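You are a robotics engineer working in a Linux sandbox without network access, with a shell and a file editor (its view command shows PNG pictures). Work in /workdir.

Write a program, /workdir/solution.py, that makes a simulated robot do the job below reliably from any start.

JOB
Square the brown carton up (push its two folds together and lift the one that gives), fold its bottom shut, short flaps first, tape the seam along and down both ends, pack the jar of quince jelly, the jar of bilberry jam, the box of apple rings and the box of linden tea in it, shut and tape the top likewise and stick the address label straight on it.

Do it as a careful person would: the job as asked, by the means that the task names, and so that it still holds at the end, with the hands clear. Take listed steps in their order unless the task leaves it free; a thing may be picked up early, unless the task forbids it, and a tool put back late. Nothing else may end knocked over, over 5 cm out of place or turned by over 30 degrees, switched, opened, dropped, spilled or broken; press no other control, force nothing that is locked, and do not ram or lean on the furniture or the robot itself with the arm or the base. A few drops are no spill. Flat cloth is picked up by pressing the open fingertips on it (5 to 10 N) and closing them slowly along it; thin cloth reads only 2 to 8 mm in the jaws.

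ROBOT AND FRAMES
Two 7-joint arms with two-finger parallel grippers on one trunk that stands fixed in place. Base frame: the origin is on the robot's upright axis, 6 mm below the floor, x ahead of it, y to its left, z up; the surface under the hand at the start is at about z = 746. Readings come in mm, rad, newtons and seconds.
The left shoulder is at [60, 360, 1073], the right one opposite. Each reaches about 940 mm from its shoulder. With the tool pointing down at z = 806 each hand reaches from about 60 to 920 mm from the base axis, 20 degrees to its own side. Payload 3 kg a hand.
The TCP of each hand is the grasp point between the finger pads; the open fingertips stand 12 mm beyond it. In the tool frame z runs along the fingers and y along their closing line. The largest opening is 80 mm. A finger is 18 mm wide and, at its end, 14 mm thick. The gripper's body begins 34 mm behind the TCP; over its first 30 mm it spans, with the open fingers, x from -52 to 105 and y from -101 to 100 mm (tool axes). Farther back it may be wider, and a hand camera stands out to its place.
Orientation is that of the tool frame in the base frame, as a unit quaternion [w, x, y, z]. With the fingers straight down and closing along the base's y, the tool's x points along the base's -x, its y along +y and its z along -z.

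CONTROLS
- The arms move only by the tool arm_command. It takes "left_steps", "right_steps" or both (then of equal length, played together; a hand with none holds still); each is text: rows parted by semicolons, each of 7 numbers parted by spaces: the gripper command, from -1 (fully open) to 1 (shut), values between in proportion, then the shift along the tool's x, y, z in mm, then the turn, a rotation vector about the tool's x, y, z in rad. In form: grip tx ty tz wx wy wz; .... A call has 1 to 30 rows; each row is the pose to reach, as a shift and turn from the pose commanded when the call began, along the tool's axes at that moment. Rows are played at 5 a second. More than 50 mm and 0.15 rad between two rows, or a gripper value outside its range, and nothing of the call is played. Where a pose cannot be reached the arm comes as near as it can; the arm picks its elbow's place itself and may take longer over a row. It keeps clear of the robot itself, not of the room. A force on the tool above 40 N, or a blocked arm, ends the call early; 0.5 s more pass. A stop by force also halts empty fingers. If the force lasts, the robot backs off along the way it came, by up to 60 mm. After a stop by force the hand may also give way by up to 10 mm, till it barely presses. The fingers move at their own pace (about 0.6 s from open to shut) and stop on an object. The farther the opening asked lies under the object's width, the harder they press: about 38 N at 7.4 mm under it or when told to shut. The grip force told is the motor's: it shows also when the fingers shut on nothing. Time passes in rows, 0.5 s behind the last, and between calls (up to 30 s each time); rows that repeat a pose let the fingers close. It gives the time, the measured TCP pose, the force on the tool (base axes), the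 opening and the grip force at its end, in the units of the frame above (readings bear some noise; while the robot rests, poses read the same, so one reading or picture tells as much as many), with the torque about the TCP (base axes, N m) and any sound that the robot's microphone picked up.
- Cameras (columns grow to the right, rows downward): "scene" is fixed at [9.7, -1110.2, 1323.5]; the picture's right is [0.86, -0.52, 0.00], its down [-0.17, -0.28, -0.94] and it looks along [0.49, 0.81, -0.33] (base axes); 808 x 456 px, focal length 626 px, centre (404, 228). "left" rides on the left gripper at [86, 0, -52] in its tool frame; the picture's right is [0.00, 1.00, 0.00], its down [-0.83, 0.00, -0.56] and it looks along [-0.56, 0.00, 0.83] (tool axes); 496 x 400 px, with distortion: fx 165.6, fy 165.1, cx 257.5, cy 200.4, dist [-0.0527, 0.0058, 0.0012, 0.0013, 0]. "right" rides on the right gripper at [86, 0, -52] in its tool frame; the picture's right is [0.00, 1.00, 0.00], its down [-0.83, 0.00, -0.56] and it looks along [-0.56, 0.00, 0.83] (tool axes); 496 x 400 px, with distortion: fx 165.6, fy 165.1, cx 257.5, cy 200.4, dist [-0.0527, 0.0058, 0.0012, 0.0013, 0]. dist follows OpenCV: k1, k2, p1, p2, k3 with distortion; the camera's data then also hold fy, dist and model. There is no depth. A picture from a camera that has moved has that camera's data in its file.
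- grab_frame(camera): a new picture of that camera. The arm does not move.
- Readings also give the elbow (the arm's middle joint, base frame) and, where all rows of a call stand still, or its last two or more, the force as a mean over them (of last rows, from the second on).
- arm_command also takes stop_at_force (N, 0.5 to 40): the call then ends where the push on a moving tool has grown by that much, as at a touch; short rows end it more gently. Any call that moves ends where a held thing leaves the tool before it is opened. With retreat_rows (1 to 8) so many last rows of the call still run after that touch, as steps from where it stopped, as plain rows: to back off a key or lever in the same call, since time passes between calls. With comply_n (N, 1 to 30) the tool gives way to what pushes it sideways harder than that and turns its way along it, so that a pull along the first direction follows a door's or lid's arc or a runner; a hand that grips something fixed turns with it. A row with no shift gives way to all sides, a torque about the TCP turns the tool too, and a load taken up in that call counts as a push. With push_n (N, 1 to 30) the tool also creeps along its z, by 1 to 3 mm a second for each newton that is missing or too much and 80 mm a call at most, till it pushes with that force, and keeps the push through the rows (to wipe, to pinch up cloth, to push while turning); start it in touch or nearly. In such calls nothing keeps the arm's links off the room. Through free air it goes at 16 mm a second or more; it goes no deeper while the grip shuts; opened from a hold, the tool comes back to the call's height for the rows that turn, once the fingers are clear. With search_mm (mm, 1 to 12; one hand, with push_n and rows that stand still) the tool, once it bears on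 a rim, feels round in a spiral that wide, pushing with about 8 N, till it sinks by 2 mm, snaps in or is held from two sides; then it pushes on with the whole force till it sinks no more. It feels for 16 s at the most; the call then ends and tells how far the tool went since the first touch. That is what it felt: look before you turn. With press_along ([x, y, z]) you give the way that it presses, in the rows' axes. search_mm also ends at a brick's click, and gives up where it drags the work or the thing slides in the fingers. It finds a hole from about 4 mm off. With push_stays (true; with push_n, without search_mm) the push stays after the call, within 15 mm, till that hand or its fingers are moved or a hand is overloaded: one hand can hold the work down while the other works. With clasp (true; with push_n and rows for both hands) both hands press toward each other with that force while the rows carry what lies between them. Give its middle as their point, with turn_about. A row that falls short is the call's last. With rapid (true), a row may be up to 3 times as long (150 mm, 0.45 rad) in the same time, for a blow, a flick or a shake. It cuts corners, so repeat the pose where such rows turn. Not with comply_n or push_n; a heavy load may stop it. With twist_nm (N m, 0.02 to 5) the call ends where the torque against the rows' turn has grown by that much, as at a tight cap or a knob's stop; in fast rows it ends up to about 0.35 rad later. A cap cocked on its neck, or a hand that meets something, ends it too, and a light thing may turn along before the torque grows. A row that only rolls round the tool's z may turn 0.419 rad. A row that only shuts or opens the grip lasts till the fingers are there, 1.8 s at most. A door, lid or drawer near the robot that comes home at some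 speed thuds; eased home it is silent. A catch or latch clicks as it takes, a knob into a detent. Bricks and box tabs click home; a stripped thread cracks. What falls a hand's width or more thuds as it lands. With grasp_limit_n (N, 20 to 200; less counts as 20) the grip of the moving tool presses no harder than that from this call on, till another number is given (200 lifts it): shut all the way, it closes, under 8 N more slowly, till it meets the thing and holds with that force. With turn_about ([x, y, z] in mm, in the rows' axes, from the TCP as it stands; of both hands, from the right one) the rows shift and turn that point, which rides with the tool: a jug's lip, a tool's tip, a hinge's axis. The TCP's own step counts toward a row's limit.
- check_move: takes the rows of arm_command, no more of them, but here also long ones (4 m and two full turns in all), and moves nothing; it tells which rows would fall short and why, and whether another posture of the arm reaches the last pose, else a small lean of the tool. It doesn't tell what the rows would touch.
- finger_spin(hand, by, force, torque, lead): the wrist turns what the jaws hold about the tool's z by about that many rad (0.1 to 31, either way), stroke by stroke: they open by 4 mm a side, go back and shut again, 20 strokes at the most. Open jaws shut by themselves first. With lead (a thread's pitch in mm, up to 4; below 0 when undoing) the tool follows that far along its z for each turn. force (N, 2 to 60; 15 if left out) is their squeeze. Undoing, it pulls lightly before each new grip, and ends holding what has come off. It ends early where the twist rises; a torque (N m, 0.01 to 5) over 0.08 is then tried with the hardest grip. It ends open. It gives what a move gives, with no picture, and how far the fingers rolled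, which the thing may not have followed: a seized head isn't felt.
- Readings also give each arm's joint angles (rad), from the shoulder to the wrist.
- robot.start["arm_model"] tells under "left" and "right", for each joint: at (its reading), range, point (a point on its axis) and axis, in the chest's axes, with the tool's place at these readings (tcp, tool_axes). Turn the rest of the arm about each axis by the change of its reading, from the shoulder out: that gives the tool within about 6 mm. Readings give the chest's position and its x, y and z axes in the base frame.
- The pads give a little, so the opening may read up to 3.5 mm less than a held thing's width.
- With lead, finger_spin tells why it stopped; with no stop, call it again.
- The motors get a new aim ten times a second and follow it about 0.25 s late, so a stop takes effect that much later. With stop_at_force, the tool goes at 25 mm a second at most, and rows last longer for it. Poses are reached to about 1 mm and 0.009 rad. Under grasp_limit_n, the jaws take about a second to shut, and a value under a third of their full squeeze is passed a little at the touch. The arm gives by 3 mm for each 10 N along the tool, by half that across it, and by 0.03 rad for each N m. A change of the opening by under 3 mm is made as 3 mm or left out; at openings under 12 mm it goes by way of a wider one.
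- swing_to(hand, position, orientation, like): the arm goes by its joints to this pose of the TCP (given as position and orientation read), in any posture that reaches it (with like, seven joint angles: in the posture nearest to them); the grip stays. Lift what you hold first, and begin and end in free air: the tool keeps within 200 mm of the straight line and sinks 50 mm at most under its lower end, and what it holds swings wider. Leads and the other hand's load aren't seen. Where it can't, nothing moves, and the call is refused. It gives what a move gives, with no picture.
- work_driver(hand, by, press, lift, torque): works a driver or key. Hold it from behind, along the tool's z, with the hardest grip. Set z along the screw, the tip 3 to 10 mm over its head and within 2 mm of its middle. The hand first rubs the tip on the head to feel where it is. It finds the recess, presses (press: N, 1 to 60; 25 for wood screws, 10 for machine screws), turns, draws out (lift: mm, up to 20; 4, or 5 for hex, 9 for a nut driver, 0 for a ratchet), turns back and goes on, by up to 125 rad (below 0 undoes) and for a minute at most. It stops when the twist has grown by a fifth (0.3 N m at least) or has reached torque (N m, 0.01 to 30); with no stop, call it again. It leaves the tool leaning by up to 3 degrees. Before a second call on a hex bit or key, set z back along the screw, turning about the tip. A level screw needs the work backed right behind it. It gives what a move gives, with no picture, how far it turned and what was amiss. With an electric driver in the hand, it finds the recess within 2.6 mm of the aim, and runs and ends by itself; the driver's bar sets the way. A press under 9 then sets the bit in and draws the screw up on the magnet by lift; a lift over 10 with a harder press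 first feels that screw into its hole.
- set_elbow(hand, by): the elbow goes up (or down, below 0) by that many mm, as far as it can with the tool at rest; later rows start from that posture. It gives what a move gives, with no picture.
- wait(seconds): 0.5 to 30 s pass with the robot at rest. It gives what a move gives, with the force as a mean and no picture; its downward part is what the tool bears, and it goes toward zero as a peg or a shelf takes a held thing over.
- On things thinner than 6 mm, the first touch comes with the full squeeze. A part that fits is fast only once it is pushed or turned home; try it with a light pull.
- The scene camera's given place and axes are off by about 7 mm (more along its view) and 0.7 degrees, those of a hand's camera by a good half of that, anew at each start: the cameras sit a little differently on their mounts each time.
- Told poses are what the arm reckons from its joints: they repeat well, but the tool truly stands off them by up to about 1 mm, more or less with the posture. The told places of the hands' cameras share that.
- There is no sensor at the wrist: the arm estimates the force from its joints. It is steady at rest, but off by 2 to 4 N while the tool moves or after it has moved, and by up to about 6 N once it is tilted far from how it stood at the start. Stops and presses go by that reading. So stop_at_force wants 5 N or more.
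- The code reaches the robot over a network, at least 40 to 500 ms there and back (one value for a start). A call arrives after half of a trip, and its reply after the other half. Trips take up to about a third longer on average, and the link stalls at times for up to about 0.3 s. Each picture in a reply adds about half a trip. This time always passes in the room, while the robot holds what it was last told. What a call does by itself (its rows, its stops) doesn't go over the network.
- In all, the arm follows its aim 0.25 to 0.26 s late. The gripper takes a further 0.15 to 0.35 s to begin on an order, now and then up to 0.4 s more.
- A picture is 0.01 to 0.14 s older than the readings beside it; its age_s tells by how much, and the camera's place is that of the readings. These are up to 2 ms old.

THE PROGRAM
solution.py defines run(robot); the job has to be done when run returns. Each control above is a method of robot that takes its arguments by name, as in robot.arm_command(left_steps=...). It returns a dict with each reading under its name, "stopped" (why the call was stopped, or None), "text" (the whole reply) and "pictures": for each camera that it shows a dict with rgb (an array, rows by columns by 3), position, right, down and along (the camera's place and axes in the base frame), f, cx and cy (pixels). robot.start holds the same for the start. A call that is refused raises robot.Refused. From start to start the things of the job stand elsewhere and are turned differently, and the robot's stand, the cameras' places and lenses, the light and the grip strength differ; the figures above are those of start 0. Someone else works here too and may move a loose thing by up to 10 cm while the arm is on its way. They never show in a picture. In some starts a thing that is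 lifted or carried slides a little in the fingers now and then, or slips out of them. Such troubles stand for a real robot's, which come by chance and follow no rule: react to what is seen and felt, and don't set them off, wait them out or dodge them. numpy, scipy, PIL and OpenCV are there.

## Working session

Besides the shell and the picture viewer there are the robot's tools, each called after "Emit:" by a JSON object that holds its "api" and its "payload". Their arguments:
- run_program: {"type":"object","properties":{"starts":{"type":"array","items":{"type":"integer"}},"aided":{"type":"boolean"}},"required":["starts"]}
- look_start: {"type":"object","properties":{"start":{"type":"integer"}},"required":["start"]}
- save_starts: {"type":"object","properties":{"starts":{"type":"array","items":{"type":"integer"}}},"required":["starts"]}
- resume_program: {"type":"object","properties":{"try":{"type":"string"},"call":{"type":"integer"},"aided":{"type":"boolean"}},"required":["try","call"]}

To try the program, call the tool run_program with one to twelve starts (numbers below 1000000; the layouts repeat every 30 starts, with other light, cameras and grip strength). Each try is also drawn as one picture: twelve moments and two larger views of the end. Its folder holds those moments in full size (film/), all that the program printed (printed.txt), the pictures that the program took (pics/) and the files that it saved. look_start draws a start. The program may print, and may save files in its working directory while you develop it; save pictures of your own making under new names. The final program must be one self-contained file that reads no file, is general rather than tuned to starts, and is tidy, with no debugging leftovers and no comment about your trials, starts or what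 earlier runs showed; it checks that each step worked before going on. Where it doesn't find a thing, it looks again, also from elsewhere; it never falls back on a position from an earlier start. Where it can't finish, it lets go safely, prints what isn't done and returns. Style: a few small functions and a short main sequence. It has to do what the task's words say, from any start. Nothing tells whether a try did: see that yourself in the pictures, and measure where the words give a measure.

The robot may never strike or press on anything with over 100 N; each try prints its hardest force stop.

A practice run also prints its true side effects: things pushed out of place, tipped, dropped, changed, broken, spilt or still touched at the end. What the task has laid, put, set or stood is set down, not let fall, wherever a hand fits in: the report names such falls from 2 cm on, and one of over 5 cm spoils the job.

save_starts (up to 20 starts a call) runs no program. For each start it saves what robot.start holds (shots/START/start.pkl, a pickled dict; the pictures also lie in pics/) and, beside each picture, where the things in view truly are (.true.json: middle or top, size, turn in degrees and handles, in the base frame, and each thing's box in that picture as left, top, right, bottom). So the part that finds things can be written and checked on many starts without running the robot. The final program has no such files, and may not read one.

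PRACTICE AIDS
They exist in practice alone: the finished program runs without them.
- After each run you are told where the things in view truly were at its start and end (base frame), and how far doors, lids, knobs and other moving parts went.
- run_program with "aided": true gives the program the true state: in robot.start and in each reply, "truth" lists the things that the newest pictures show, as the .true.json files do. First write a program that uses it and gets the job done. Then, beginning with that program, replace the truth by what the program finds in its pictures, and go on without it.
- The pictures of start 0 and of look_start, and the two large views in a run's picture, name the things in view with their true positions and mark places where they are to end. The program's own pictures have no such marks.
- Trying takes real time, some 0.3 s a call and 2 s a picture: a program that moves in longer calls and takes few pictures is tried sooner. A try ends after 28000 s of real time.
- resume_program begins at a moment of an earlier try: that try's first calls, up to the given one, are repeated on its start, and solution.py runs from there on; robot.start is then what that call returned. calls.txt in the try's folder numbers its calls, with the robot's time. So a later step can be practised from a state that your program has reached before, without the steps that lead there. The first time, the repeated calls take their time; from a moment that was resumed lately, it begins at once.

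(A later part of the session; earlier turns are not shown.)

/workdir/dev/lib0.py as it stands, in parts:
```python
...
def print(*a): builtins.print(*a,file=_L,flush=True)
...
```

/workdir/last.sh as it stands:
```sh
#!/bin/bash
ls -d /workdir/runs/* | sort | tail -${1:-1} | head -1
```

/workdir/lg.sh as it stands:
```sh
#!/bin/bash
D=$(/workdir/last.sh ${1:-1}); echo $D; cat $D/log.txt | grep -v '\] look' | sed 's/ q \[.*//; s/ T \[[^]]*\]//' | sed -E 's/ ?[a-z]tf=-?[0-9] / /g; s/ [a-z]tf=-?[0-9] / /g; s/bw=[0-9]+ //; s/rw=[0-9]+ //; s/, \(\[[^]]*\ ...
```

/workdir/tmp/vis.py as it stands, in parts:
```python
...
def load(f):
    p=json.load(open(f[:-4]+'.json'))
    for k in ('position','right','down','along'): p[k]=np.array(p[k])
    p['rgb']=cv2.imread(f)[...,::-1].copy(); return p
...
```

Emit:
{"api": "run_program", "payload": {"starts": [0,1,2,3], "aided": true}}

```text
start 0: the program ran to its end; ended at 16 s after 18 calls; force stops 0; side effects: none; picture: runs/034_start0/film.png
truly, at the start (base frame, mm): jar of quince jelly middle [469.0, 329.0, 777.0], turned -66.0 degrees; brown carton inside top [677.0, 18.0, 834.0], turned -94.0 degrees; jar of bilberry jam middle [697.0, -301.0, 777.0], turned 77.0 degrees; box of apple rings middle [486.0, -173.0, 766.0], turned 155.0 degrees; box of linden tea middle [460.0, -49.0, 764.0], turned 3.0 degrees; address label middle [699.0, 223.0, 821.0], turned -88.0 degrees; label feeder middle [725.0, 223.0, 783.0], turned -88.0 degrees; brown carton back bottom flap middle [617.0, -149.0, 757.0], turned to 0.0 degrees (shut 90.0, open 0.0); brown carton right bottom flap middle [619.0, -184.0, 751.0], turned to -0.0 degrees (shut 90.0, open 0.0); brown carton back wall middle [711.0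, -155.0, 757.0], turned to 178.0 degrees (shut 90.0, open 0.0); brown carton left bottom flap middle [634.0, 56.0, 755.0], turned to 0.0 degrees (shut 90.0, open 0.0); brown carton back top flap middle [804.0, -161.0, 757.0], turned to 0.0 degrees (shut 90.0, open 0.0); brown carton right top flap middle [798.0, -196.0, 751.0], turned to -0.0 degrees (shut 90.0, open 0.0); brown carton front bottom flap middle [628.0, 21.0, 748.0], turned to 0.0 degrees (shut 90.0, open 0.0); brown carton left wall middle [724.0, 50.0, 755.0], turned to 2.0 degrees (shut 90.0, open 0.0); leaflet middle [953.0, -236.0, 879.0], turned -93.0 degrees
truly, at the end (base frame, mm): jar of quince jelly middle [469.0, 329.0, 777.0], turned -66.0 degrees; brown carton inside top [677.0, 18.0, 834.0], turned -94.0 degrees; jar of bilberry jam middle [697.0, -301.0, 777.0], turned 77.0 degrees; box of apple rings middle [486.0, -173.0, 766.0], turned 155.0 degrees; box of linden tea middle [460.0, -49.0, 764.0], turned 3.0 degrees; address label middle [699.0, 223.0, 821.0], turned -88.0 degrees; brown carton back bottom flap middle [617.0, -149.0, 757.0], turned to 0.0 degrees (shut 90.0, open 0.0); label feeder middle [725.0, 223.0, 783.0], turned -88.0 degrees; brown carton right bottom flap middle [619.0, -184.0, 751.0], turned to -0.0 degrees (shut 90.0, open 0.0); brown carton left bottom flap middle [634.0, 56.0, 755.0], turned to 0.0 degrees (shut 90.0, open 0.0); brown carton back wall middle [711.0, -155.0, 757.0], turned to 178.0 degrees (shut 90.0, open 0.0); brown carton front bottom flap middle [628.0, 21.0, 748.0], turned to 0.0 degrees (shut 90.0, open 0.0); brown carton left wall middle [724.0, 50.0, 755.0], turned to 2.0 degrees (shut 90.0, open 0.0); brown carton back top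 flap middle [804.0, -161.0, 757.0], turned to 0.0 degrees (shut 90.0, open 0.0); brown carton right top flap middle [798.0, -196.0, 751.0], turned to -0.0 degrees (shut 90.0, open 0.0); brown carton left top flap middle [814.0, 44.0, 755.0], turned to 0.0 degrees (shut 90.0, open 0.0)
truly, parts that move: brown carton back bottom flap turns from 90 (shut) to 0 (open) degrees: 0 at the start, 0 to 0 on the way, 0 at the end; brown carton right bottom flap turns from 90 (shut) to 0 (open) degrees: -0 at the start, -0 to -0 on the way, -0 at the end; brown carton back wall turns from 90 (shut) to 0 (open) degrees: 178 at the start, 178 to 178 on the way, 178 at the end; brown carton left bottom flap turns from 90 (shut) to 0 (open) degrees: 0 at the start, 0 to 0 on the way, 0 at the end; brown carton back top flap turns from 90 (shut) to 0 (open) degrees: 0 at the start, 0 to 0 on the way, 0 at the end; brown carton right top flap turns from 90 (shut) to 0 (open) degrees: -0 at the start, -0 to -0 on the way, -0 at the end; brown carton front bottom flap turns from 90 (shut) to 0 (open) degrees: 0 at the start, 0 to 0 on the way, 0 at the end; brown carton left wall turns from 90 (shut) to 0 (open) degrees: 2 at the start, 2 to 2 on the way, 2 at the end

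start 1: the program ran to its end; ended at 23 s after 18 calls; force stops 0; side effects: none; picture: runs/034_start1/film.png
truly, at the start (base frame, mm): jar of quince jelly middle [420.0, 257.0, 771.0], turned 8.0 degrees; brown carton inside top [475.0, -2.0, 829.0], turned -94.0 degrees; jar of bilberry jam middle [479.0, -364.0, 771.0], turned -35.0 degrees; box of apple rings middle [337.0, -310.0, 760.0], turned -105.0 degrees; box of linden tea middle [548.0, 176.0, 758.0], turned -24.0 degrees; address label middle [606.0, 296.0, 816.0], turned -85.0 degrees; brown carton right wall middle [504.0, -210.0, 745.0], turned to 2.0 degrees (shut 90.0, open 0.0); brown carton back wall middle [507.0, -175.0, 752.0], turned to 178.0 degrees (shut 90.0, open 0.0); brown carton right bottom flap middle [414.0, -204.0, 745.0], turned to -0.0 degrees (shut 90.0, open 0.0); brown carton back bottom flap middle [413.0, -168.0, 752.0], turned to 0.0 degrees (shut 90.0, open 0.0); brown carton right top flap middle [594.0, -217.0, 745.0], turned to -0.0 degrees (shut 90.0, open 0.0); brown carton back top flap middle [600.0, -182.0, 752.0], turned to 0.0 degrees (shut 90.0, open 0.0); label feeder middle [632.0, 298.0, 778.0], turned -85.0 degrees; brown carton front bottom flap middle [426.0, 1.0, 742.0], turned to 0.0 degrees (shut 90.0, open 0.0); leaflet middle [794.0, -281.0, 873.0], turned -99.0 degrees; brown carton left bottom flap middle [432.0, 36.0, 749.0], turned to 0.0 degrees (shut 90.0, open 0.0)
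truly, at the end (base frame, mm): jar of quince jelly middle [420.0, 257.0, 771.0], turned 8.0 degrees; brown carton inside top [475.0, -2.0, 829.0], turned -94.0 degrees; jar of bilberry jam middle [479.0, -364.0, 771.0], turned -35.0 degrees; box of apple rings middle [337.0, -310.0, 760.0], turned -105.0 degrees; box of linden tea middle [548.0, 176.0, 758.0], turned -24.0 degrees; address label middle [606.0, 296.0, 816.0], turned -85.0 degrees; brown carton back top flap middle [600.0, -182.0, 752.0], turned to 0.0 degrees (shut 90.0, open 0.0); label feeder middle [632.0, 298.0, 778.0], turned -85.0 degrees; leaflet middle [794.0, -281.0, 873.0], turned -99.0 degrees; brown carton right top flap middle [594.0, -217.0, 745.0], turned to -0.0 degrees (shut 90.0, open 0.0); brown carton back wall middle [507.0, -175.0, 752.0], turned to 178.0 degrees (shut 90.0, open 0.0); brown carton left top flap middle [611.0, 23.0, 749.0], turned to 0.0 degrees (shut 90.0, open 0.0); brown carton right wall middle [504.0, -210.0, 745.0], turned to 2.0 degrees (shut 90.0, open 0.0); brown carton left wall middle [522.0, 29.0, 749.0], turned to 2.0 degrees (shut 90.0, open 0.0); brown carton front top flap middle [613.0, -13.0, 742.0], turned to 0.0 degrees (shut 90.0, open 0.0); brown carton back bottom flap middle [413.0, -168.0, 752.0], turned to 0.0 degrees (shut 90.0, open 0.0)
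truly, parts that move: brown carton right wall turns from 90 (shut) to 0 (open) degrees: 2 at the start, 2 to 2 on the way, 2 at the end; brown carton back wall turns from 90 (shut) to 0 (open) degrees: 178 at the start, 178 to 178 on the way, 178 at the end; brown carton right bottom flap turns from 90 (shut) to 0 (open) degrees: -0 at the start, -0 to -0 on the way, -0 at the end; brown carton back bottom flap turns from 90 (shut) to 0 (open) degrees: 0 at the start, 0 to 0 on the way, 0 at the end; brown carton right top flap turns from 90 (shut) to 0 (open) degrees: -0 at the start, -0 to -0 on the way, -0 at the end; brown carton back top flap turns from 90 (shut) to 0 (open) degrees: 0 at the start, 0 to 0 on the way, 0 at the end; brown carton front bottom flap turns from 90 (shut) to 0 (open) degrees: 0 at the start, 0 to 0 on the way, 0 at the end; brown carton left bottom flap turns from 90 (shut) to 0 (open) degrees: 0 at the start, 0 to 0 on the way, 0 at the end

start 2: the program ran to its end; ended at 19 s after 18 calls; force stops 0; side effects: none; picture: runs/034_start2/film.png
truly, at the start (base frame, mm): brown carton middle [469.0, -71.0, 752.0], turned 2.0 degrees; jar of quince jelly middle [386.0, 203.0, 781.0], turned -160.0 degrees; brown carton inside top [470.0, -115.0, 838.0], turned 2.0 degrees; jar of bilberry jam middle [660.0, -278.0, 781.0], turned -91.0 degrees; box of apple rings middle [373.0, -291.0, 770.0], turned -16.0 degrees; box of linden tea middle [572.0, 311.0, 768.0], turned -48.0 degrees; address label middle [675.0, 151.0, 825.0], turned -67.0 degrees; label feeder middle [698.0, 161.0, 787.0], turned -67.0 degrees; brown carton front bottom flap middle [472.0, -165.0, 752.0], turned to 0.0 degrees (shut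 90.0, open 0.0); brown carton left bottom flap middle [437.0, -162.0, 758.0], turned to 0.0 degrees (shut 90.0, open 0.0); brown carton back bottom flap middle [642.0, -159.0, 761.0], turned to 0.0 degrees (shut 90.0, open 0.0); brown carton back top flap middle [636.0, 28.0, 761.0], turned to 0.0 degrees (shut 90.0, open 0.0); brown carton left wall middle [434.0, -72.0, 758.0], turned to 2.0 degrees (shut 90.0, open 0.0); brown carton right bottom flap middle [677.0, -154.0, 755.0], turned to -0.0 degrees (shut 90.0, open 0.0); brown carton back wall middle [639.0, -65.0, 761.0], turned to 178.0 degrees (shut 90.0, open 0.0); brown carton front top flap middle [466.0, 23.0, 752.0], turned to 0.0 degrees (shut 90.0, open 0.0)
truly, at the end (base frame, mm): brown carton middle [469.0, -71.0, 752.0], turned 2.0 degrees; jar of quince jelly middle [386.0, 203.0, 781.0], turned -160.0 degrees; brown carton inside top [470.0, -115.0, 838.0], turned 2.0 degrees; jar of bilberry jam middle [660.0, -278.0, 781.0], turned -91.0 degrees; box of apple rings middle [373.0, -291.0, 770.0], turned -16.0 degrees; box of linden tea middle [572.0, 311.0, 768.0], turned -48.0 degrees; address label middle [675.0, 151.0, 825.0], turned -67.0 degrees; label feeder middle [698.0, 161.0, 787.0], turned -67.0 degrees; brown carton back bottom flap middle [642.0, -159.0, 761.0], turned to 0.0 degrees (shut 90.0, open 0.0); brown carton back wall middle [639.0, -65.0, 761.0], turned to 178.0 degrees (shut 90.0, open 0.0); brown carton right bottom flap middle [677.0, -154.0, 755.0], turned to -0.0 degrees (shut 90.0, open 0.0); brown carton back top flap middle [636.0, 28.0, 761.0], turned to 0.0 degrees (shut 90.0, open 0.0); brown carton front bottom flap middle [472.0, -165.0, 752.0],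 turned to 0.0 degrees (shut 90.0, open 0.0); brown carton left bottom flap middle [437.0, -162.0, 758.0], turned to 0.0 degrees (shut 90.0, open 0.0); brown carton left wall middle [434.0, -72.0, 758.0], turned to 2.0 degrees (shut 90.0, open 0.0); brown carton front top flap middle [466.0, 23.0, 752.0], turned to 0.0 degrees (shut 90.0, open 0.0)
truly, parts that move: brown carton front bottom flap turns from 90 (shut) to 0 (open) degrees: 0 at the start, 0 to 0 on the way, 0 at the end; brown carton left bottom flap turns from 90 (shut) to 0 (open) degrees: 0 at the start, 0 to 0 on the way, 0 at the end; brown carton back bottom flap turns from 90 (shut) to 0 (open) degrees: 0 at the start, 0 to 0 on the way, 0 at the end; brown carton back top flap turns from 90 (shut) to 0 (open) degrees: 0 at the start, 0 to 0 on the way, 0 at the end; brown carton left wall turns from 90 (shut) to 0 (open) degrees: 2 at the start, 2 to 2 on the way, 2 at the end; brown carton right bottom flap turns from 90 (shut) to 0 (open) degrees: -0 at the start, -0 to -0 on the way, -0 at the end; brown carton back wall turns from 90 (shut) to 0 (open) degrees: 178 at the start, 178 to 178 on the way, 178 at the end; brown carton front top flap turns from 90 (shut) to 0 (open) degrees: 0 at the start, 0 to 0 on the way, 0 at the end

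start 3: the program ran to its end; ended at 19 s after 18 calls; force stops 0; side effects: none; picture: runs/034_start3/film.png
truly, at the start (base frame, mm): brown carton middle [459.0, 113.0, 750.0], turned -50.0 degrees; jar of quince jelly middle [467.0, 343.0, 779.0], turned -24.0 degrees; brown carton inside top [424.0, 85.0, 836.0], turned -50.0 degrees; jar of bilberry jam middle [405.0, -140.0, 779.0], turned 23.0 degrees; box of apple rings middle [357.0, -263.0, 768.0], turned -89.0 degrees; box of linden tea middle [497.0, 453.0, 766.0], turned 68.0 degrees; address label middle [650.0, 348.0, 823.0], turned -81.0 degrees; brown carton back wall middle [568.0, -17.0, 759.0], turned to 178.0 degrees (shut 90.0, open 0.0); brown carton right bottom flap middle [521.0, -102.0, 753.0], turned to -0.0 degrees (shut 90.0, open 0.0); leaflet middle [838.0, -143.0, 880.0], turned -97.0 degrees; brown carton back bottom flap middle [496.0, -77.0, 759.0], turned to 0.0 degrees (shut 90.0, open 0.0); brown carton back top flap middle [640.0, 43.0, 759.0], turned to 0.0 degrees (shut 90.0, open 0.0); brown carton left top flap middle [505.0, 198.0, 756.0], turned to 0.0 degrees (shut 90.0, open 0.0); brown carton left wall middle [436.0, 140.0, 756.0], turned to 2.0 degrees (shut 90.0, open 0.0); brown carton front top flap middle [531.0, 174.0, 750.0], turned to 0.0 degrees (shut 90.0, open 0.0); label feeder middle [675.0, 352.0, 785.0], turned -81.0 degrees
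truly, at the end (base frame, mm): jar of quince jelly middle [467.0, 343.0, 779.0], turned -24.0 degrees; brown carton inside top [424.0, 85.0, 836.0], turned -50.0 degrees; jar of bilberry jam middle [405.0, -140.0, 779.0], turned 23.0 degrees; box of apple rings middle [357.0, -263.0, 768.0], turned -89.0 degrees; box of linden tea middle [497.0, 453.0, 766.0], turned 68.0 degrees; address label middle [650.0, 348.0, 823.0], turned -81.0 degrees; leaflet middle [838.0, -143.0, 880.0], turned -97.0 degrees; brown carton front top flap middle [531.0, 174.0, 750.0], turned to 0.0 degrees (shut 90.0, open 0.0); brown carton back top flap middle [640.0, 43.0, 759.0], turned to 0.0 degrees (shut 90.0, open 0.0); brown carton right bottom flap middle [521.0, -102.0, 753.0], turned to -0.0 degrees (shut 90.0, open 0.0); brown carton left top flap middle [505.0, 198.0, 756.0], turned to 0.0 degrees (shut 90.0, open 0.0); brown carton back bottom flap middle [496.0, -77.0, 759.0], turned to 0.0 degrees (shut 90.0, open 0.0); brown carton back wall middle [568.0, -17.0, 759.0], turned to 178.0 degrees (shut 90.0, open 0.0); brown carton left wall middle [436.0, 140.0, 756.0], turned to 2.0 degrees (shut 90.0, open 0.0); label feeder middle [675.0, 352.0, 785.0], turned -81.0 degrees; brown carton left bottom flap middle [367.0, 82.0, 756.0], turned to 0.0 degrees (shut 90.0, open 0.0)
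truly, parts that move: brown carton back wall turns from 90 (shut) to 0 (open) degrees: 178 at the start, 178 to 178 on the way, 178 at the end; brown carton right bottom flap turns from 90 (shut) to 0 (open) degrees: -0 at the start, -0 to -0 on the way, -0 at the end; brown carton back bottom flap turns from 90 (shut) to 0 (open) degrees: 0 at the start, 0 to 0 on the way, 0 at the end; brown carton back top flap turns from 90 (shut) to 0 (open) degrees: 0 at the start, 0 to 0 on the way, 0 at the end; brown carton left top flap turns from 90 (shut) to 0 (open) degrees: 0 at the start, 0 to 0 on the way, 0 at the end; brown carton left wall turns from 90 (shut) to 0 (open) degrees: 2 at the start, 2 to 2 on the way, 2 at the end; brown carton front top flap turns from 90 (shut) to 0 (open) degrees: 0 at the start, 0 to 0 on the way, 0 at the end; brown carton left bottom flap turns from 90 (shut) to 0 (open) degrees: 0 at the start, 0 to 0 on the way, 0 at the end
```

```bash
cd /workdir; ./lg.sh | sed 's/ err \[[^]]*\]//' | cut -c1-200; ./show.py -4 4 330 left:: right::
```

```text
/workdir/runs/034_start3
[1] t=2.3 
 l [575.9, 191.2, 1086] 0.2 F [-1.1, -0.9, 0.4] gap 79.9 0.2
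 r [576.9, -190, 1084.7] 0.2 F [0.5, 0.3, 0.1] gap 79.9 0.1
[4] t=4.9 
 l [425.3, 200.3, 1053.1] 0.3 F [-0.7, 1.4, 2] gap 79.9 0.0
 r [425.9, -199.6, 1052.7] 0.2 F [-0.9, 1, -1.9] gap 79.9 0.1
[7] t=7.6 
 l [564.3, 448.7, 1072.6] 0.1 F [-0.4, -0.3, 0.6] gap 79.9 0.1
 r [564.2, -450, 1072.5] 0.2 F [-1.5, -0.3, -0.9] gap 79.9 0.0
[10] t=11.7 
 l [560.3, 363.9, 1066.4] 0.2 F [1.4, -2, 1.3] gap 79.9 0.1
 r [559.5, -362.6, 1067.4] 0.1 F [1.8, -0.6, -0.4] gap 79.9 0.0
[13] t=15.4 
 l [576.7, 318.9, 1072.4] 0.3 F [0.4, -1.5, -0.2] gap 79.9 0.0
 r [576.7, -318.8, 1072.4] 0.3 F [0.9, 0.5, -0.1] gap 79.9 0.1
[16] t=18.4 
 l [600.2, 147.9, 1091.7] 0.4 F [-0.2, -0.3, 0.2] gap 79.9 0.1
 r [600.2, -147.5, 1091.5] 0.3 F [1.2, -0.3, -1.1] gap 79.9 0.1
```

View /workdir/tmp/m.png

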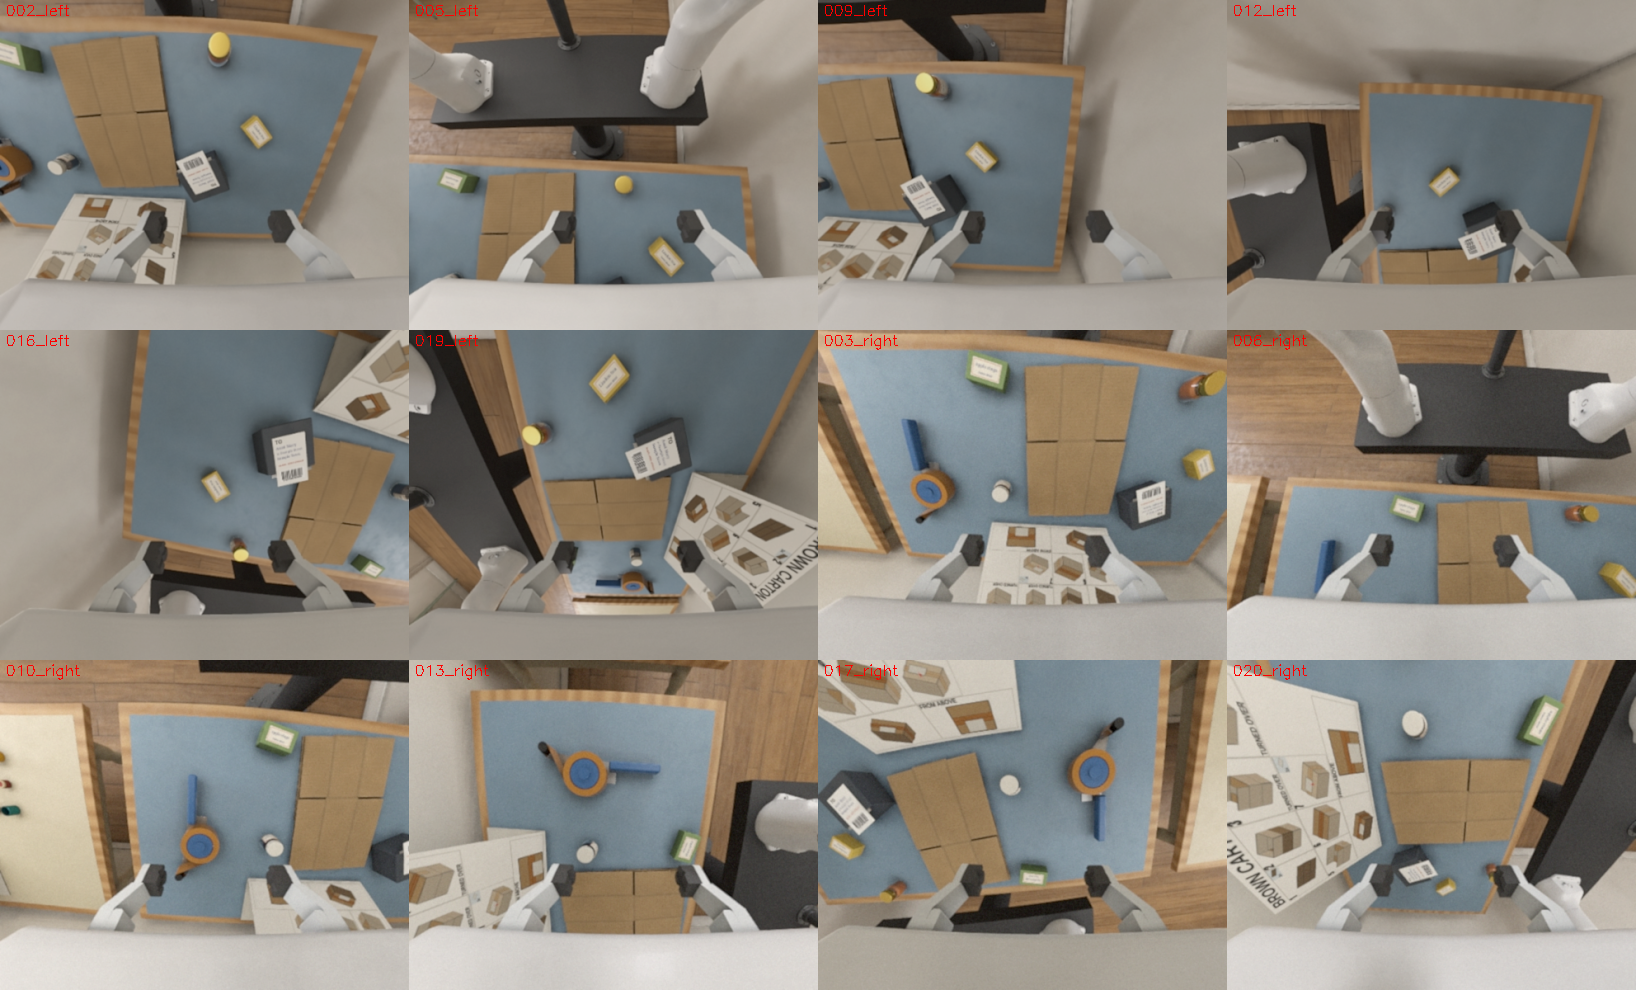

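```bash
cd /workdir && cat runs/034_start2/pics/002_left.json; cat > tmp/cal.py <<'E'
import sys,glob,json,cv2,time,numpy as np
from scipy.spatial.transform import Rotation as Rot
from scipy.optimize import least_squares
from vis import *
np.set_printoptions(precision=2,suppress=True,linewidth=200)
def feats(p):
    g=cv2.resize(cv2.cvtColor(p['rgb'],cv2.COLOR_RGB2GRAY),None,fx=2,fy=2,interpolation=cv2.INTER_CUBIC)
    m=np.full(g.shape,255,'u1'); m[660:]=0; m[490:,150:430]=0; m[490:,610:900]=0
    k,d=cv2.SIFT_create(0,3,0.012,10,1.6,True).detectAndCompute(g,m)
    uv=(np.array([x.pt for x in k])-.5)/2
    K=np.array([[p['f'],0,p['cx']+OFF],[0,p['fy'],p['cy']+OFF],[0,0,1]])
    r=cv2.undistortPointsIter(uv[:,None],K,np.array(p['dist']),None,None,(3,50,1e-9))[:,0] if hasattr(cv2,'undistortPointsIter') else cv2.undistortPoints(uv[:,None],K,np.array(p['dist']),criteria=(3,50,1e-9))[:,0]
    r=np.c_[r,np.ones(len(r))]; r/=np.linalg.norm(r,axis=1)[:,None]
    return r,np.sqrt(d/d.sum(1)[:,None])
OFF=float(sys.argv[1])
for D in sys.argv[2:]:
    t0=time.time()
    fs=[f for f in sorted(glob.glob(D+'/pics/*.png')) if 'scene' not in f]
    V=[load(f) for f in fs]; H=np.array([int('right' in f) for f in fs])
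    F=[feats(p) for p in V]
    R=np.array([np.column_stack([p['right'],p['down'],p['along']]) for p in V]); P=np.array([p['position'] for p in V])
    M=[]
    for i in range(len(V)):
        for j in range(i):
            a,b=F[i][0]@R[i].T,F[j][0]@R[j].T; t=P[j]-P[i]
            if np.linalg.norm(t)<40: continue
            n=np.cross(t,a); n/=np.linalg.norm(n,axis=1)[:,None]
            s=F[i][1]@F[j][1].T*(np.abs(n@b.T)<.05)
            k=s.argmax(1); ok=(s.argmax(0)[k]==np.arange(len(k)))&(s.max(1)>.92)&(1-s.max(1)<.6*(1-np.sort(s,1)[:,-2]))
            M+=[(i,j,F[i][0][u],F[j][0][k[u]]) for u in np.flatnonzero(ok)]
    i,j,a,b=map(np.array,zip(*M))
    def res(x,sel):
        x=x.reshape(2,6); Rr=R@Rot.from_rotvec(x[H,3:]/600).as_matrix(); Pp=P+np.einsum('nij,nj->ni',R,x[H,:3])
        u=np.einsum('nij,nj->ni',Rr[i],a); v=np.einsum('nij,nj->ni',Rr[j],b); t=Pp[j]-Pp[i]
        e=(np.cross(u,v)*t).sum(1)/np.hypot(np.linalg.norm(np.cross(t,u),axis=1),np.linalg.norm(np.cross(t,v),axis=1))
        return np.r_[e[sel]*600,x.ravel()/4]
    for sel in (np.ones(len(i),bool),H[i]==H[j],(i+j)%3==0):
        x=np.zeros(12)
        for f in (5,1.5): x=least_squares(res,x,args=(sel,),loss='cauchy',f_scale=f).x
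        e=res(x,sel)
        print(D[-8:],sel.sum(),(abs(e)<3).sum(),np.median(abs(e)).round(2),x,round(time.time()-t0,1))
E
cd tmp; python3 -c "import cv2;print(cv2.__version__)"; python3 cal.py 0 ../runs/034*
```

```text
{"position": [499.7, 190.3, 1150.2], "right": [-0.0015, 1.0, 0.0036], "down": [0.9057, -0.0002, 0.4237], "along": [0.4237, 0.0039, -0.9057], "f": 165.6, "cx": 257.5, "cy": 200.4, "fy": 165.1, "dist": [-0.0527, 0.0058, 0.0012, 0.0013, 0], "model": "radial", "age_s": 0.044}4.12.0
4_start0 3896 2745 1.02 [ 0.77 -2.35 -0.76  6.93  5.03 -2.85 -2.24 -1.42 -0.64 -4.37  1.69 -2.65] 2.7
4_start0 2541 1839 1.0 [ 0.84 -3.2   0.75  6.66  4.97 -2.98 -2.27 -1.13 -1.14 -4.16  1.76 -2.97] 2.9
4_start0 1308 935 0.93 [ 0.23 -1.64 -2.    6.87  5.88 -1.98 -2.41 -1.2  -1.   -4.32  1.93 -2.22] 3.1
4_start1 3699 2570 1.12 [ 2.99 -1.72 -4.5   1.27  2.63  0.24  2.32 -0.05  3.25 -3.94 -0.28 -2.84] 2.7
4_start1 2837 2092 0.95 [ 3.05 -1.71 -5.11  0.91  2.56 -0.05  2.3  -0.21  3.87 -3.74 -0.19 -3.02] 2.9
4_start1 1110 775 1.15 [ 3.11  0.7  -5.42  3.93  2.71  0.67  2.64  2.53  3.13 -0.63 -0.52 -1.64] 3.0
4_start2 2999 2116 1.02 [-3.94 -2.64 -3.92  0.17  2.6   3.27 -3.05  1.33 -4.35 -1.42  2.08 -5.4 ] 2.3
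4_start2 2198 1625 0.95 [-4.   -2.1  -5.01  0.49  2.59  3.88 -3.14  1.25 -4.15 -1.51  2.16 -5.09] 2.4
4_start2 925 665 0.99 [-3.47 -2.86 -2.86  0.7   1.71  2.78 -2.72  1.14 -4.08 -1.33  1.85 -5.44] 2.5
4_start3 3702 2378 1.35 [ 4.3   1.36  6.2  -3.35  0.5   0.82  0.49  0.91 -5.01 -3.23 -4.3   3.02] 2.5
4_start3 2647 1851 1.08 [ 4.12  1.11  6.72 -3.45  0.76  0.85  0.55  0.93 -4.91 -3.22 -4.39  3.19] 2.7
4_start3 1097 687 1.77 [ 4.7   0.54  6.93 -3.94 -0.07  0.25  0.3   0.21 -4.58 -3.91 -4.19  2.78] 2.9
```

```bash
cd /workdir && ls && ls dev tmp runs | head -120 && cat dev/lib0.py && cat mk.sh lg.sh last.sh
```

```text
__pycache__
dev
last.sh
lg.sh
mk.sh
pics
runs
shots
show.py
solution.py
start0
tmp
dev:
e1.py
e10.py
e11.py
e12.py
e13.py
e14.py
e15.py
e16.py
e17.py
e18.py
e19.py
e2.py
e20.py
e21.py
e22.py
e3.py
e4.py
e5.py
e6.py
e7.py
e8.py
e9.py
lib0.py

runs:
003_start19
004_start29
005_start5
006_start5
007_start5
008_start5
009_start5
010_start5
011_start5
012_start19
013_start19
014_start5
015_start5
016_start5
017_start5
018_start5
019_start5
020_start5
021_start5
022_start5
023_start5
024_start5
025_start5
026_start5
027_start5
028_start5
029_start5
030_start5
031_start5
032_start5
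033_start5
034_start0
034_start1
034_start2
034_start3

tmp:
a.png
cal.py
k1.py
k2.py
kin.py
m.png
mont.py
truth.py
vis.py
z.py
import numpy as np, cv2, json
from scipy.spatial.transform import Rotation as Rot, Slerp
np.set_printoptions(precision=1, suppress=True, linewidth=200)
import builtins
_L=open('log.txt','w')
def print(*a): builtins.print(*a,file=_L,flush=True)
A = lambda *v: np.array(v, float)
X, Y, Z = np.eye(3)
def unit(v): v = np.asarray(v, float); return v / np.linalg.norm(v)
def rot(axis, deg): return Rot.from_rotvec(unit(axis) * np.radians(deg)).as_matrix()
def tool(z, x):
    z = unit(z); x = unit(np.asarray(x, float) - z * (z @ np.asarray(x, float)))
    return np.column_stack([x, np.cross(z, x), z])
DOWN = tool(-Z, -X)
def pose(p, R):
    T = np.eye(4); T[:3, :3] = R; T[:3, 3] = p; return T
inv = np.linalg.inv
def between(a, b, t):
    w = Rot.from_matrix(a[:3, :3].T @ b[:3, :3]).as_rotvec()
    return pose(a[:3, 3] + t * (b[:3, 3] - a[:3, 3]), a[:3, :3] @ Rot.from_rotvec(w * t).as_matrix())
def gapcmd(g): return float(np.clip(1 - g / 40, -1, 1))
CAM = pose([86, 0, -52], np.column_stack([[0, 1, 0], [-0.8274, 0, -0.5616], [-0.5616, 0, 0.8274]]))
def campose(eye, at, down):
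    z = unit(np.asarray(at, float) - eye); d = unit(np.asarray(down, float) - z * (z @ np.asarray(down, float)))
    T = pose(eye, np.column_stack([np.cross(d, z), d, z])) @ inv(CAM)
    T[:3, :3] = Rot.from_matrix(T[:3, :3]).as_matrix()
    return T
class Bot:
    def __init__(s, robot):
        s.r = robot; s.last = robot.start; s.truth = {}; s.n = 0
        s.cmd = {h: s.meas(h) for h in ('left', 'right')}
        s.gap = {h: (s.last[h + '_finger_gap'] if s.last[h + '_finger_force'] < 5 else 0) for h in s.cmd}
        s.note(robot.start)
    def note(s, r):
        if 'left_position' in r: s.last = r
        for t in r.get('truth', []) or []: s.truth[t['name']] = t
        return r
    def call(s, name, **k):
        s.n += 1
        return s.note(getattr(s.r, name)(**k))
    def meas(s, h):
        w, x, y, z = s.last[h + '_orientation']
        return pose(s.last[h + '_position'], Rot.from_quat([x, y, z, w]).as_matrix())
    def force(s, h): return np.array(s.last[h + '_force'])
    def log(s, tag, hands=('left', 'right')):
        r = s.last
        print(f"[{s.n}] t={r['time_s']} {tag}", 'STOP ' + str(r['stopped'])[:400] if r['stopped'] else '')
        for h in hands:
            e = inv(s.cmd[h]) @ s.meas(h)
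            print('     ', h[0], r[h + '_position'], 'err', s.meas(h)[:3, 3] - s.cmd[h][:3, 3], round(np.degrees(Rot.from_matrix(e[:3, :3]).magnitude()), 1), 'F', r[h + '_force'], 'T', r[h + '_torque'], 'gap', r[h + '_finger_gap'], r[h + '_finger_force'], 'q', [round(q, 2) for q in r[h + '_joint angles']])
        extra = [l for l in r['text'].split('\n') if not l.startswith(('left_', 'right_', 'chest', 'time_s', 'truth', 'stopped in', 'stops so far', 'left joints allow', 'right joints allow', 'hardest press'))]
        if extra: print('      ##', ' | '.join(extra)[:600])
    def move(s, left=None, right=None, v=200, w=40, lg=None, rg=None, tag='', hold=0, **k):
        way = {h: (list(p) if isinstance(p, list) else [p]) for h, p in (('left', left), ('right', right)) if p is not None}
        if lg is not None: s.gap['left'] = lg
        if rg is not None: s.gap['right'] = rg
        m = max([len(p) for p in way.values()] or [1])
        for h, g in (('left', lg), ('right', rg)):
            if g is not None and h not in way: way[h] = [s.cmd[h]]
        for h in way: way[h] = [s.cmd[h]] + way[h] + [way[h][-1]] * (m - len(way[h]))
        rows = {h: [] for h in way}
        for i in range(m):
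            n = 1
            for h in way:
                d = inv(way[h][i]) @ way[h][i + 1]
                n = max(n, int(np.ceil(np.linalg.norm(d[:3, 3]) / (v / 5) - 1e-6)), int(np.ceil(np.degrees(Rot.from_matrix(d[:3, :3]).magnitude()) / (w / 5) - 1e-6)))
            for h in way: rows[h] += [between(way[h][i], way[h][i + 1], (j + 1) / n) for j in range(n)]
        for h in way: rows[h] += [rows[h][-1]] * hold
        N = len(next(iter(rows.values())))
        for a in range(0, N, 30):
            args = {}
            for h in rows:
                t = []
                for T in rows[h][a:a + 30]:
                    d = inv(s.cmd[h]) @ T
                    t.append('%.3f ' % gapcmd(s.gap[h]) + ' '.join('%.2f' % x for x in d[:3, 3]) + ' ' + ' '.join('%.5f' % x for x in Rot.from_matrix(d[:3, :3]).as_rotvec()))
                args[h + '_steps'] = '; '.join(t)
            r = s.call('arm_command', **args, **k)
            for h in rows: s.cmd[h] = rows[h][min(a + 30, N) - 1]
            s.log(tag, list(rows))
            if r['stopped'] or 'push_n' in k or 'comply_n' in k:
                for h in rows: s.cmd[h] = s.meas(h)
            if (r['stopped'] and 'stop_at_force' not in k) or 'out of reach' in r['text']: s.state(); raise SystemExit(0)
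            if r['stopped']: break
        return r
    def swing(s, h, T, like=None):
        x, y, z, w = Rot.from_matrix(T[:3, :3]).as_quat()
        k = {} if like is None else {'like': [float(q) for q in like]}
        r = s.call('swing_to', hand=h, position=[float(v) for v in T[:3, 3]], orientation=[w, x, y, z], **k)
        s.cmd[h] = T
        s.log('swing', [h])
        if r['stopped']: s.cmd[h] = s.meas(h)
        return r
    def by(s, h, d): return pose(s.cmd[h][:3, 3] + d, s.cmd[h][:3, :3])
    def look(s, cam):
        s.truth_now = {}
        r = s.call('grab_frame', camera=cam)
        s.truth_now = {t['name']: t for t in r.get('truth', []) or []}
        print(f'[{s.n}] look', cam)
        return r['pictures'][cam]
    def state(s, cam='scene'):
        s.look(cam)
        ab = lambda n: ''.join(w[0] for w in n.split()[2:])
        t = s.truth_now
        print('      ', ' '.join(f"{ab(n)}={t[n]['now']:.0f}" for n in sorted(t, key=lambda n: ab(n)[::-1]) if 'now' in t[n]),
              [(t[n].get('centre', t[n].get('top')), t[n]['yaw'], t[n].get('tilt')) for n in ('brown carton', 'brown carton inside') if n in t])
sd = lambda t: np.sin(np.radians(t)); cd = lambda t: np.cos(np.radians(t))
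def at(R, p, tip=A(0, 0, 12)): return pose(p - R @ tip, R)
def box_frame(b, cams=('scene',)):
    """carton frame from truth: origin mid of walls, x along the seam (to left wall), z toward bottom"""
    P = {'left bottom': (120, 0, 46.5), 'right bottom': (-120, 0, 46.5), 'left top': (120, 0, -46.5), 'right top': (-120, 0, -46.5),
         'front bottom': (0, 85, 50.5), 'back bottom': (0, -85, 50.5), 'front top': (0, 85, -50.5), 'back top': (0, -85, -50.5)}
    got = {}
    for c in cams:
        b.state(c)
        for n in P:
            t = b.truth_now.get('brown carton ' + n + ' flap')
            if t: got[n] = t['pivot']
    a = np.array([P[n] for n in got], float); w = np.array(list(got.values()), float)
    R = Rot.align_vectors(w - w.mean(0), a - a.mean(0))[0].as_matrix()
    T = pose(w.mean(0) - R @ a.mean(0), R)
    print('box', T[:3, 3], np.round(R.T, 3).tolist(), len(got), np.abs(a @ R.T + T[:3, 3] - w).max().round(1))
    return T
def path(l): return {h: [x[h] for x in l] for h in l[0]}
S = {'left': 1, 'right': -1}
def frame(b):
    B = box_frame(b)
    t = b.truth_now['brown carton']
    return pose(B[:3, 3] + Z * 50.5, rot(Z, t['yaw']))
#!/bin/bash
cd /workdir; cat "$@" > solution.py; python3 -m py_compile solution.py
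#!/bin/bash
D=$(/workdir/last.sh ${1:-1}); echo $D; cat $D/log.txt | grep -v '\] look' | sed 's/ q \[.*//; s/ T \[[^]]*\]//' | sed -E 's/ ?[a-z]tf=-?[0-9] / /g; s/ [a-z]tf=-?[0-9] / /g; s/bw=[0-9]+ //; s/rw=[0-9]+ //; s/, \(\[[^]]*\], [-0-9.]+, None\)//; s/\.0([],])/\1/g' | tr -s ' ' | cut -c1-220
#!/bin/bash
ls -d /workdir/runs/* | sort | tail -${1:-1} | head -1
```

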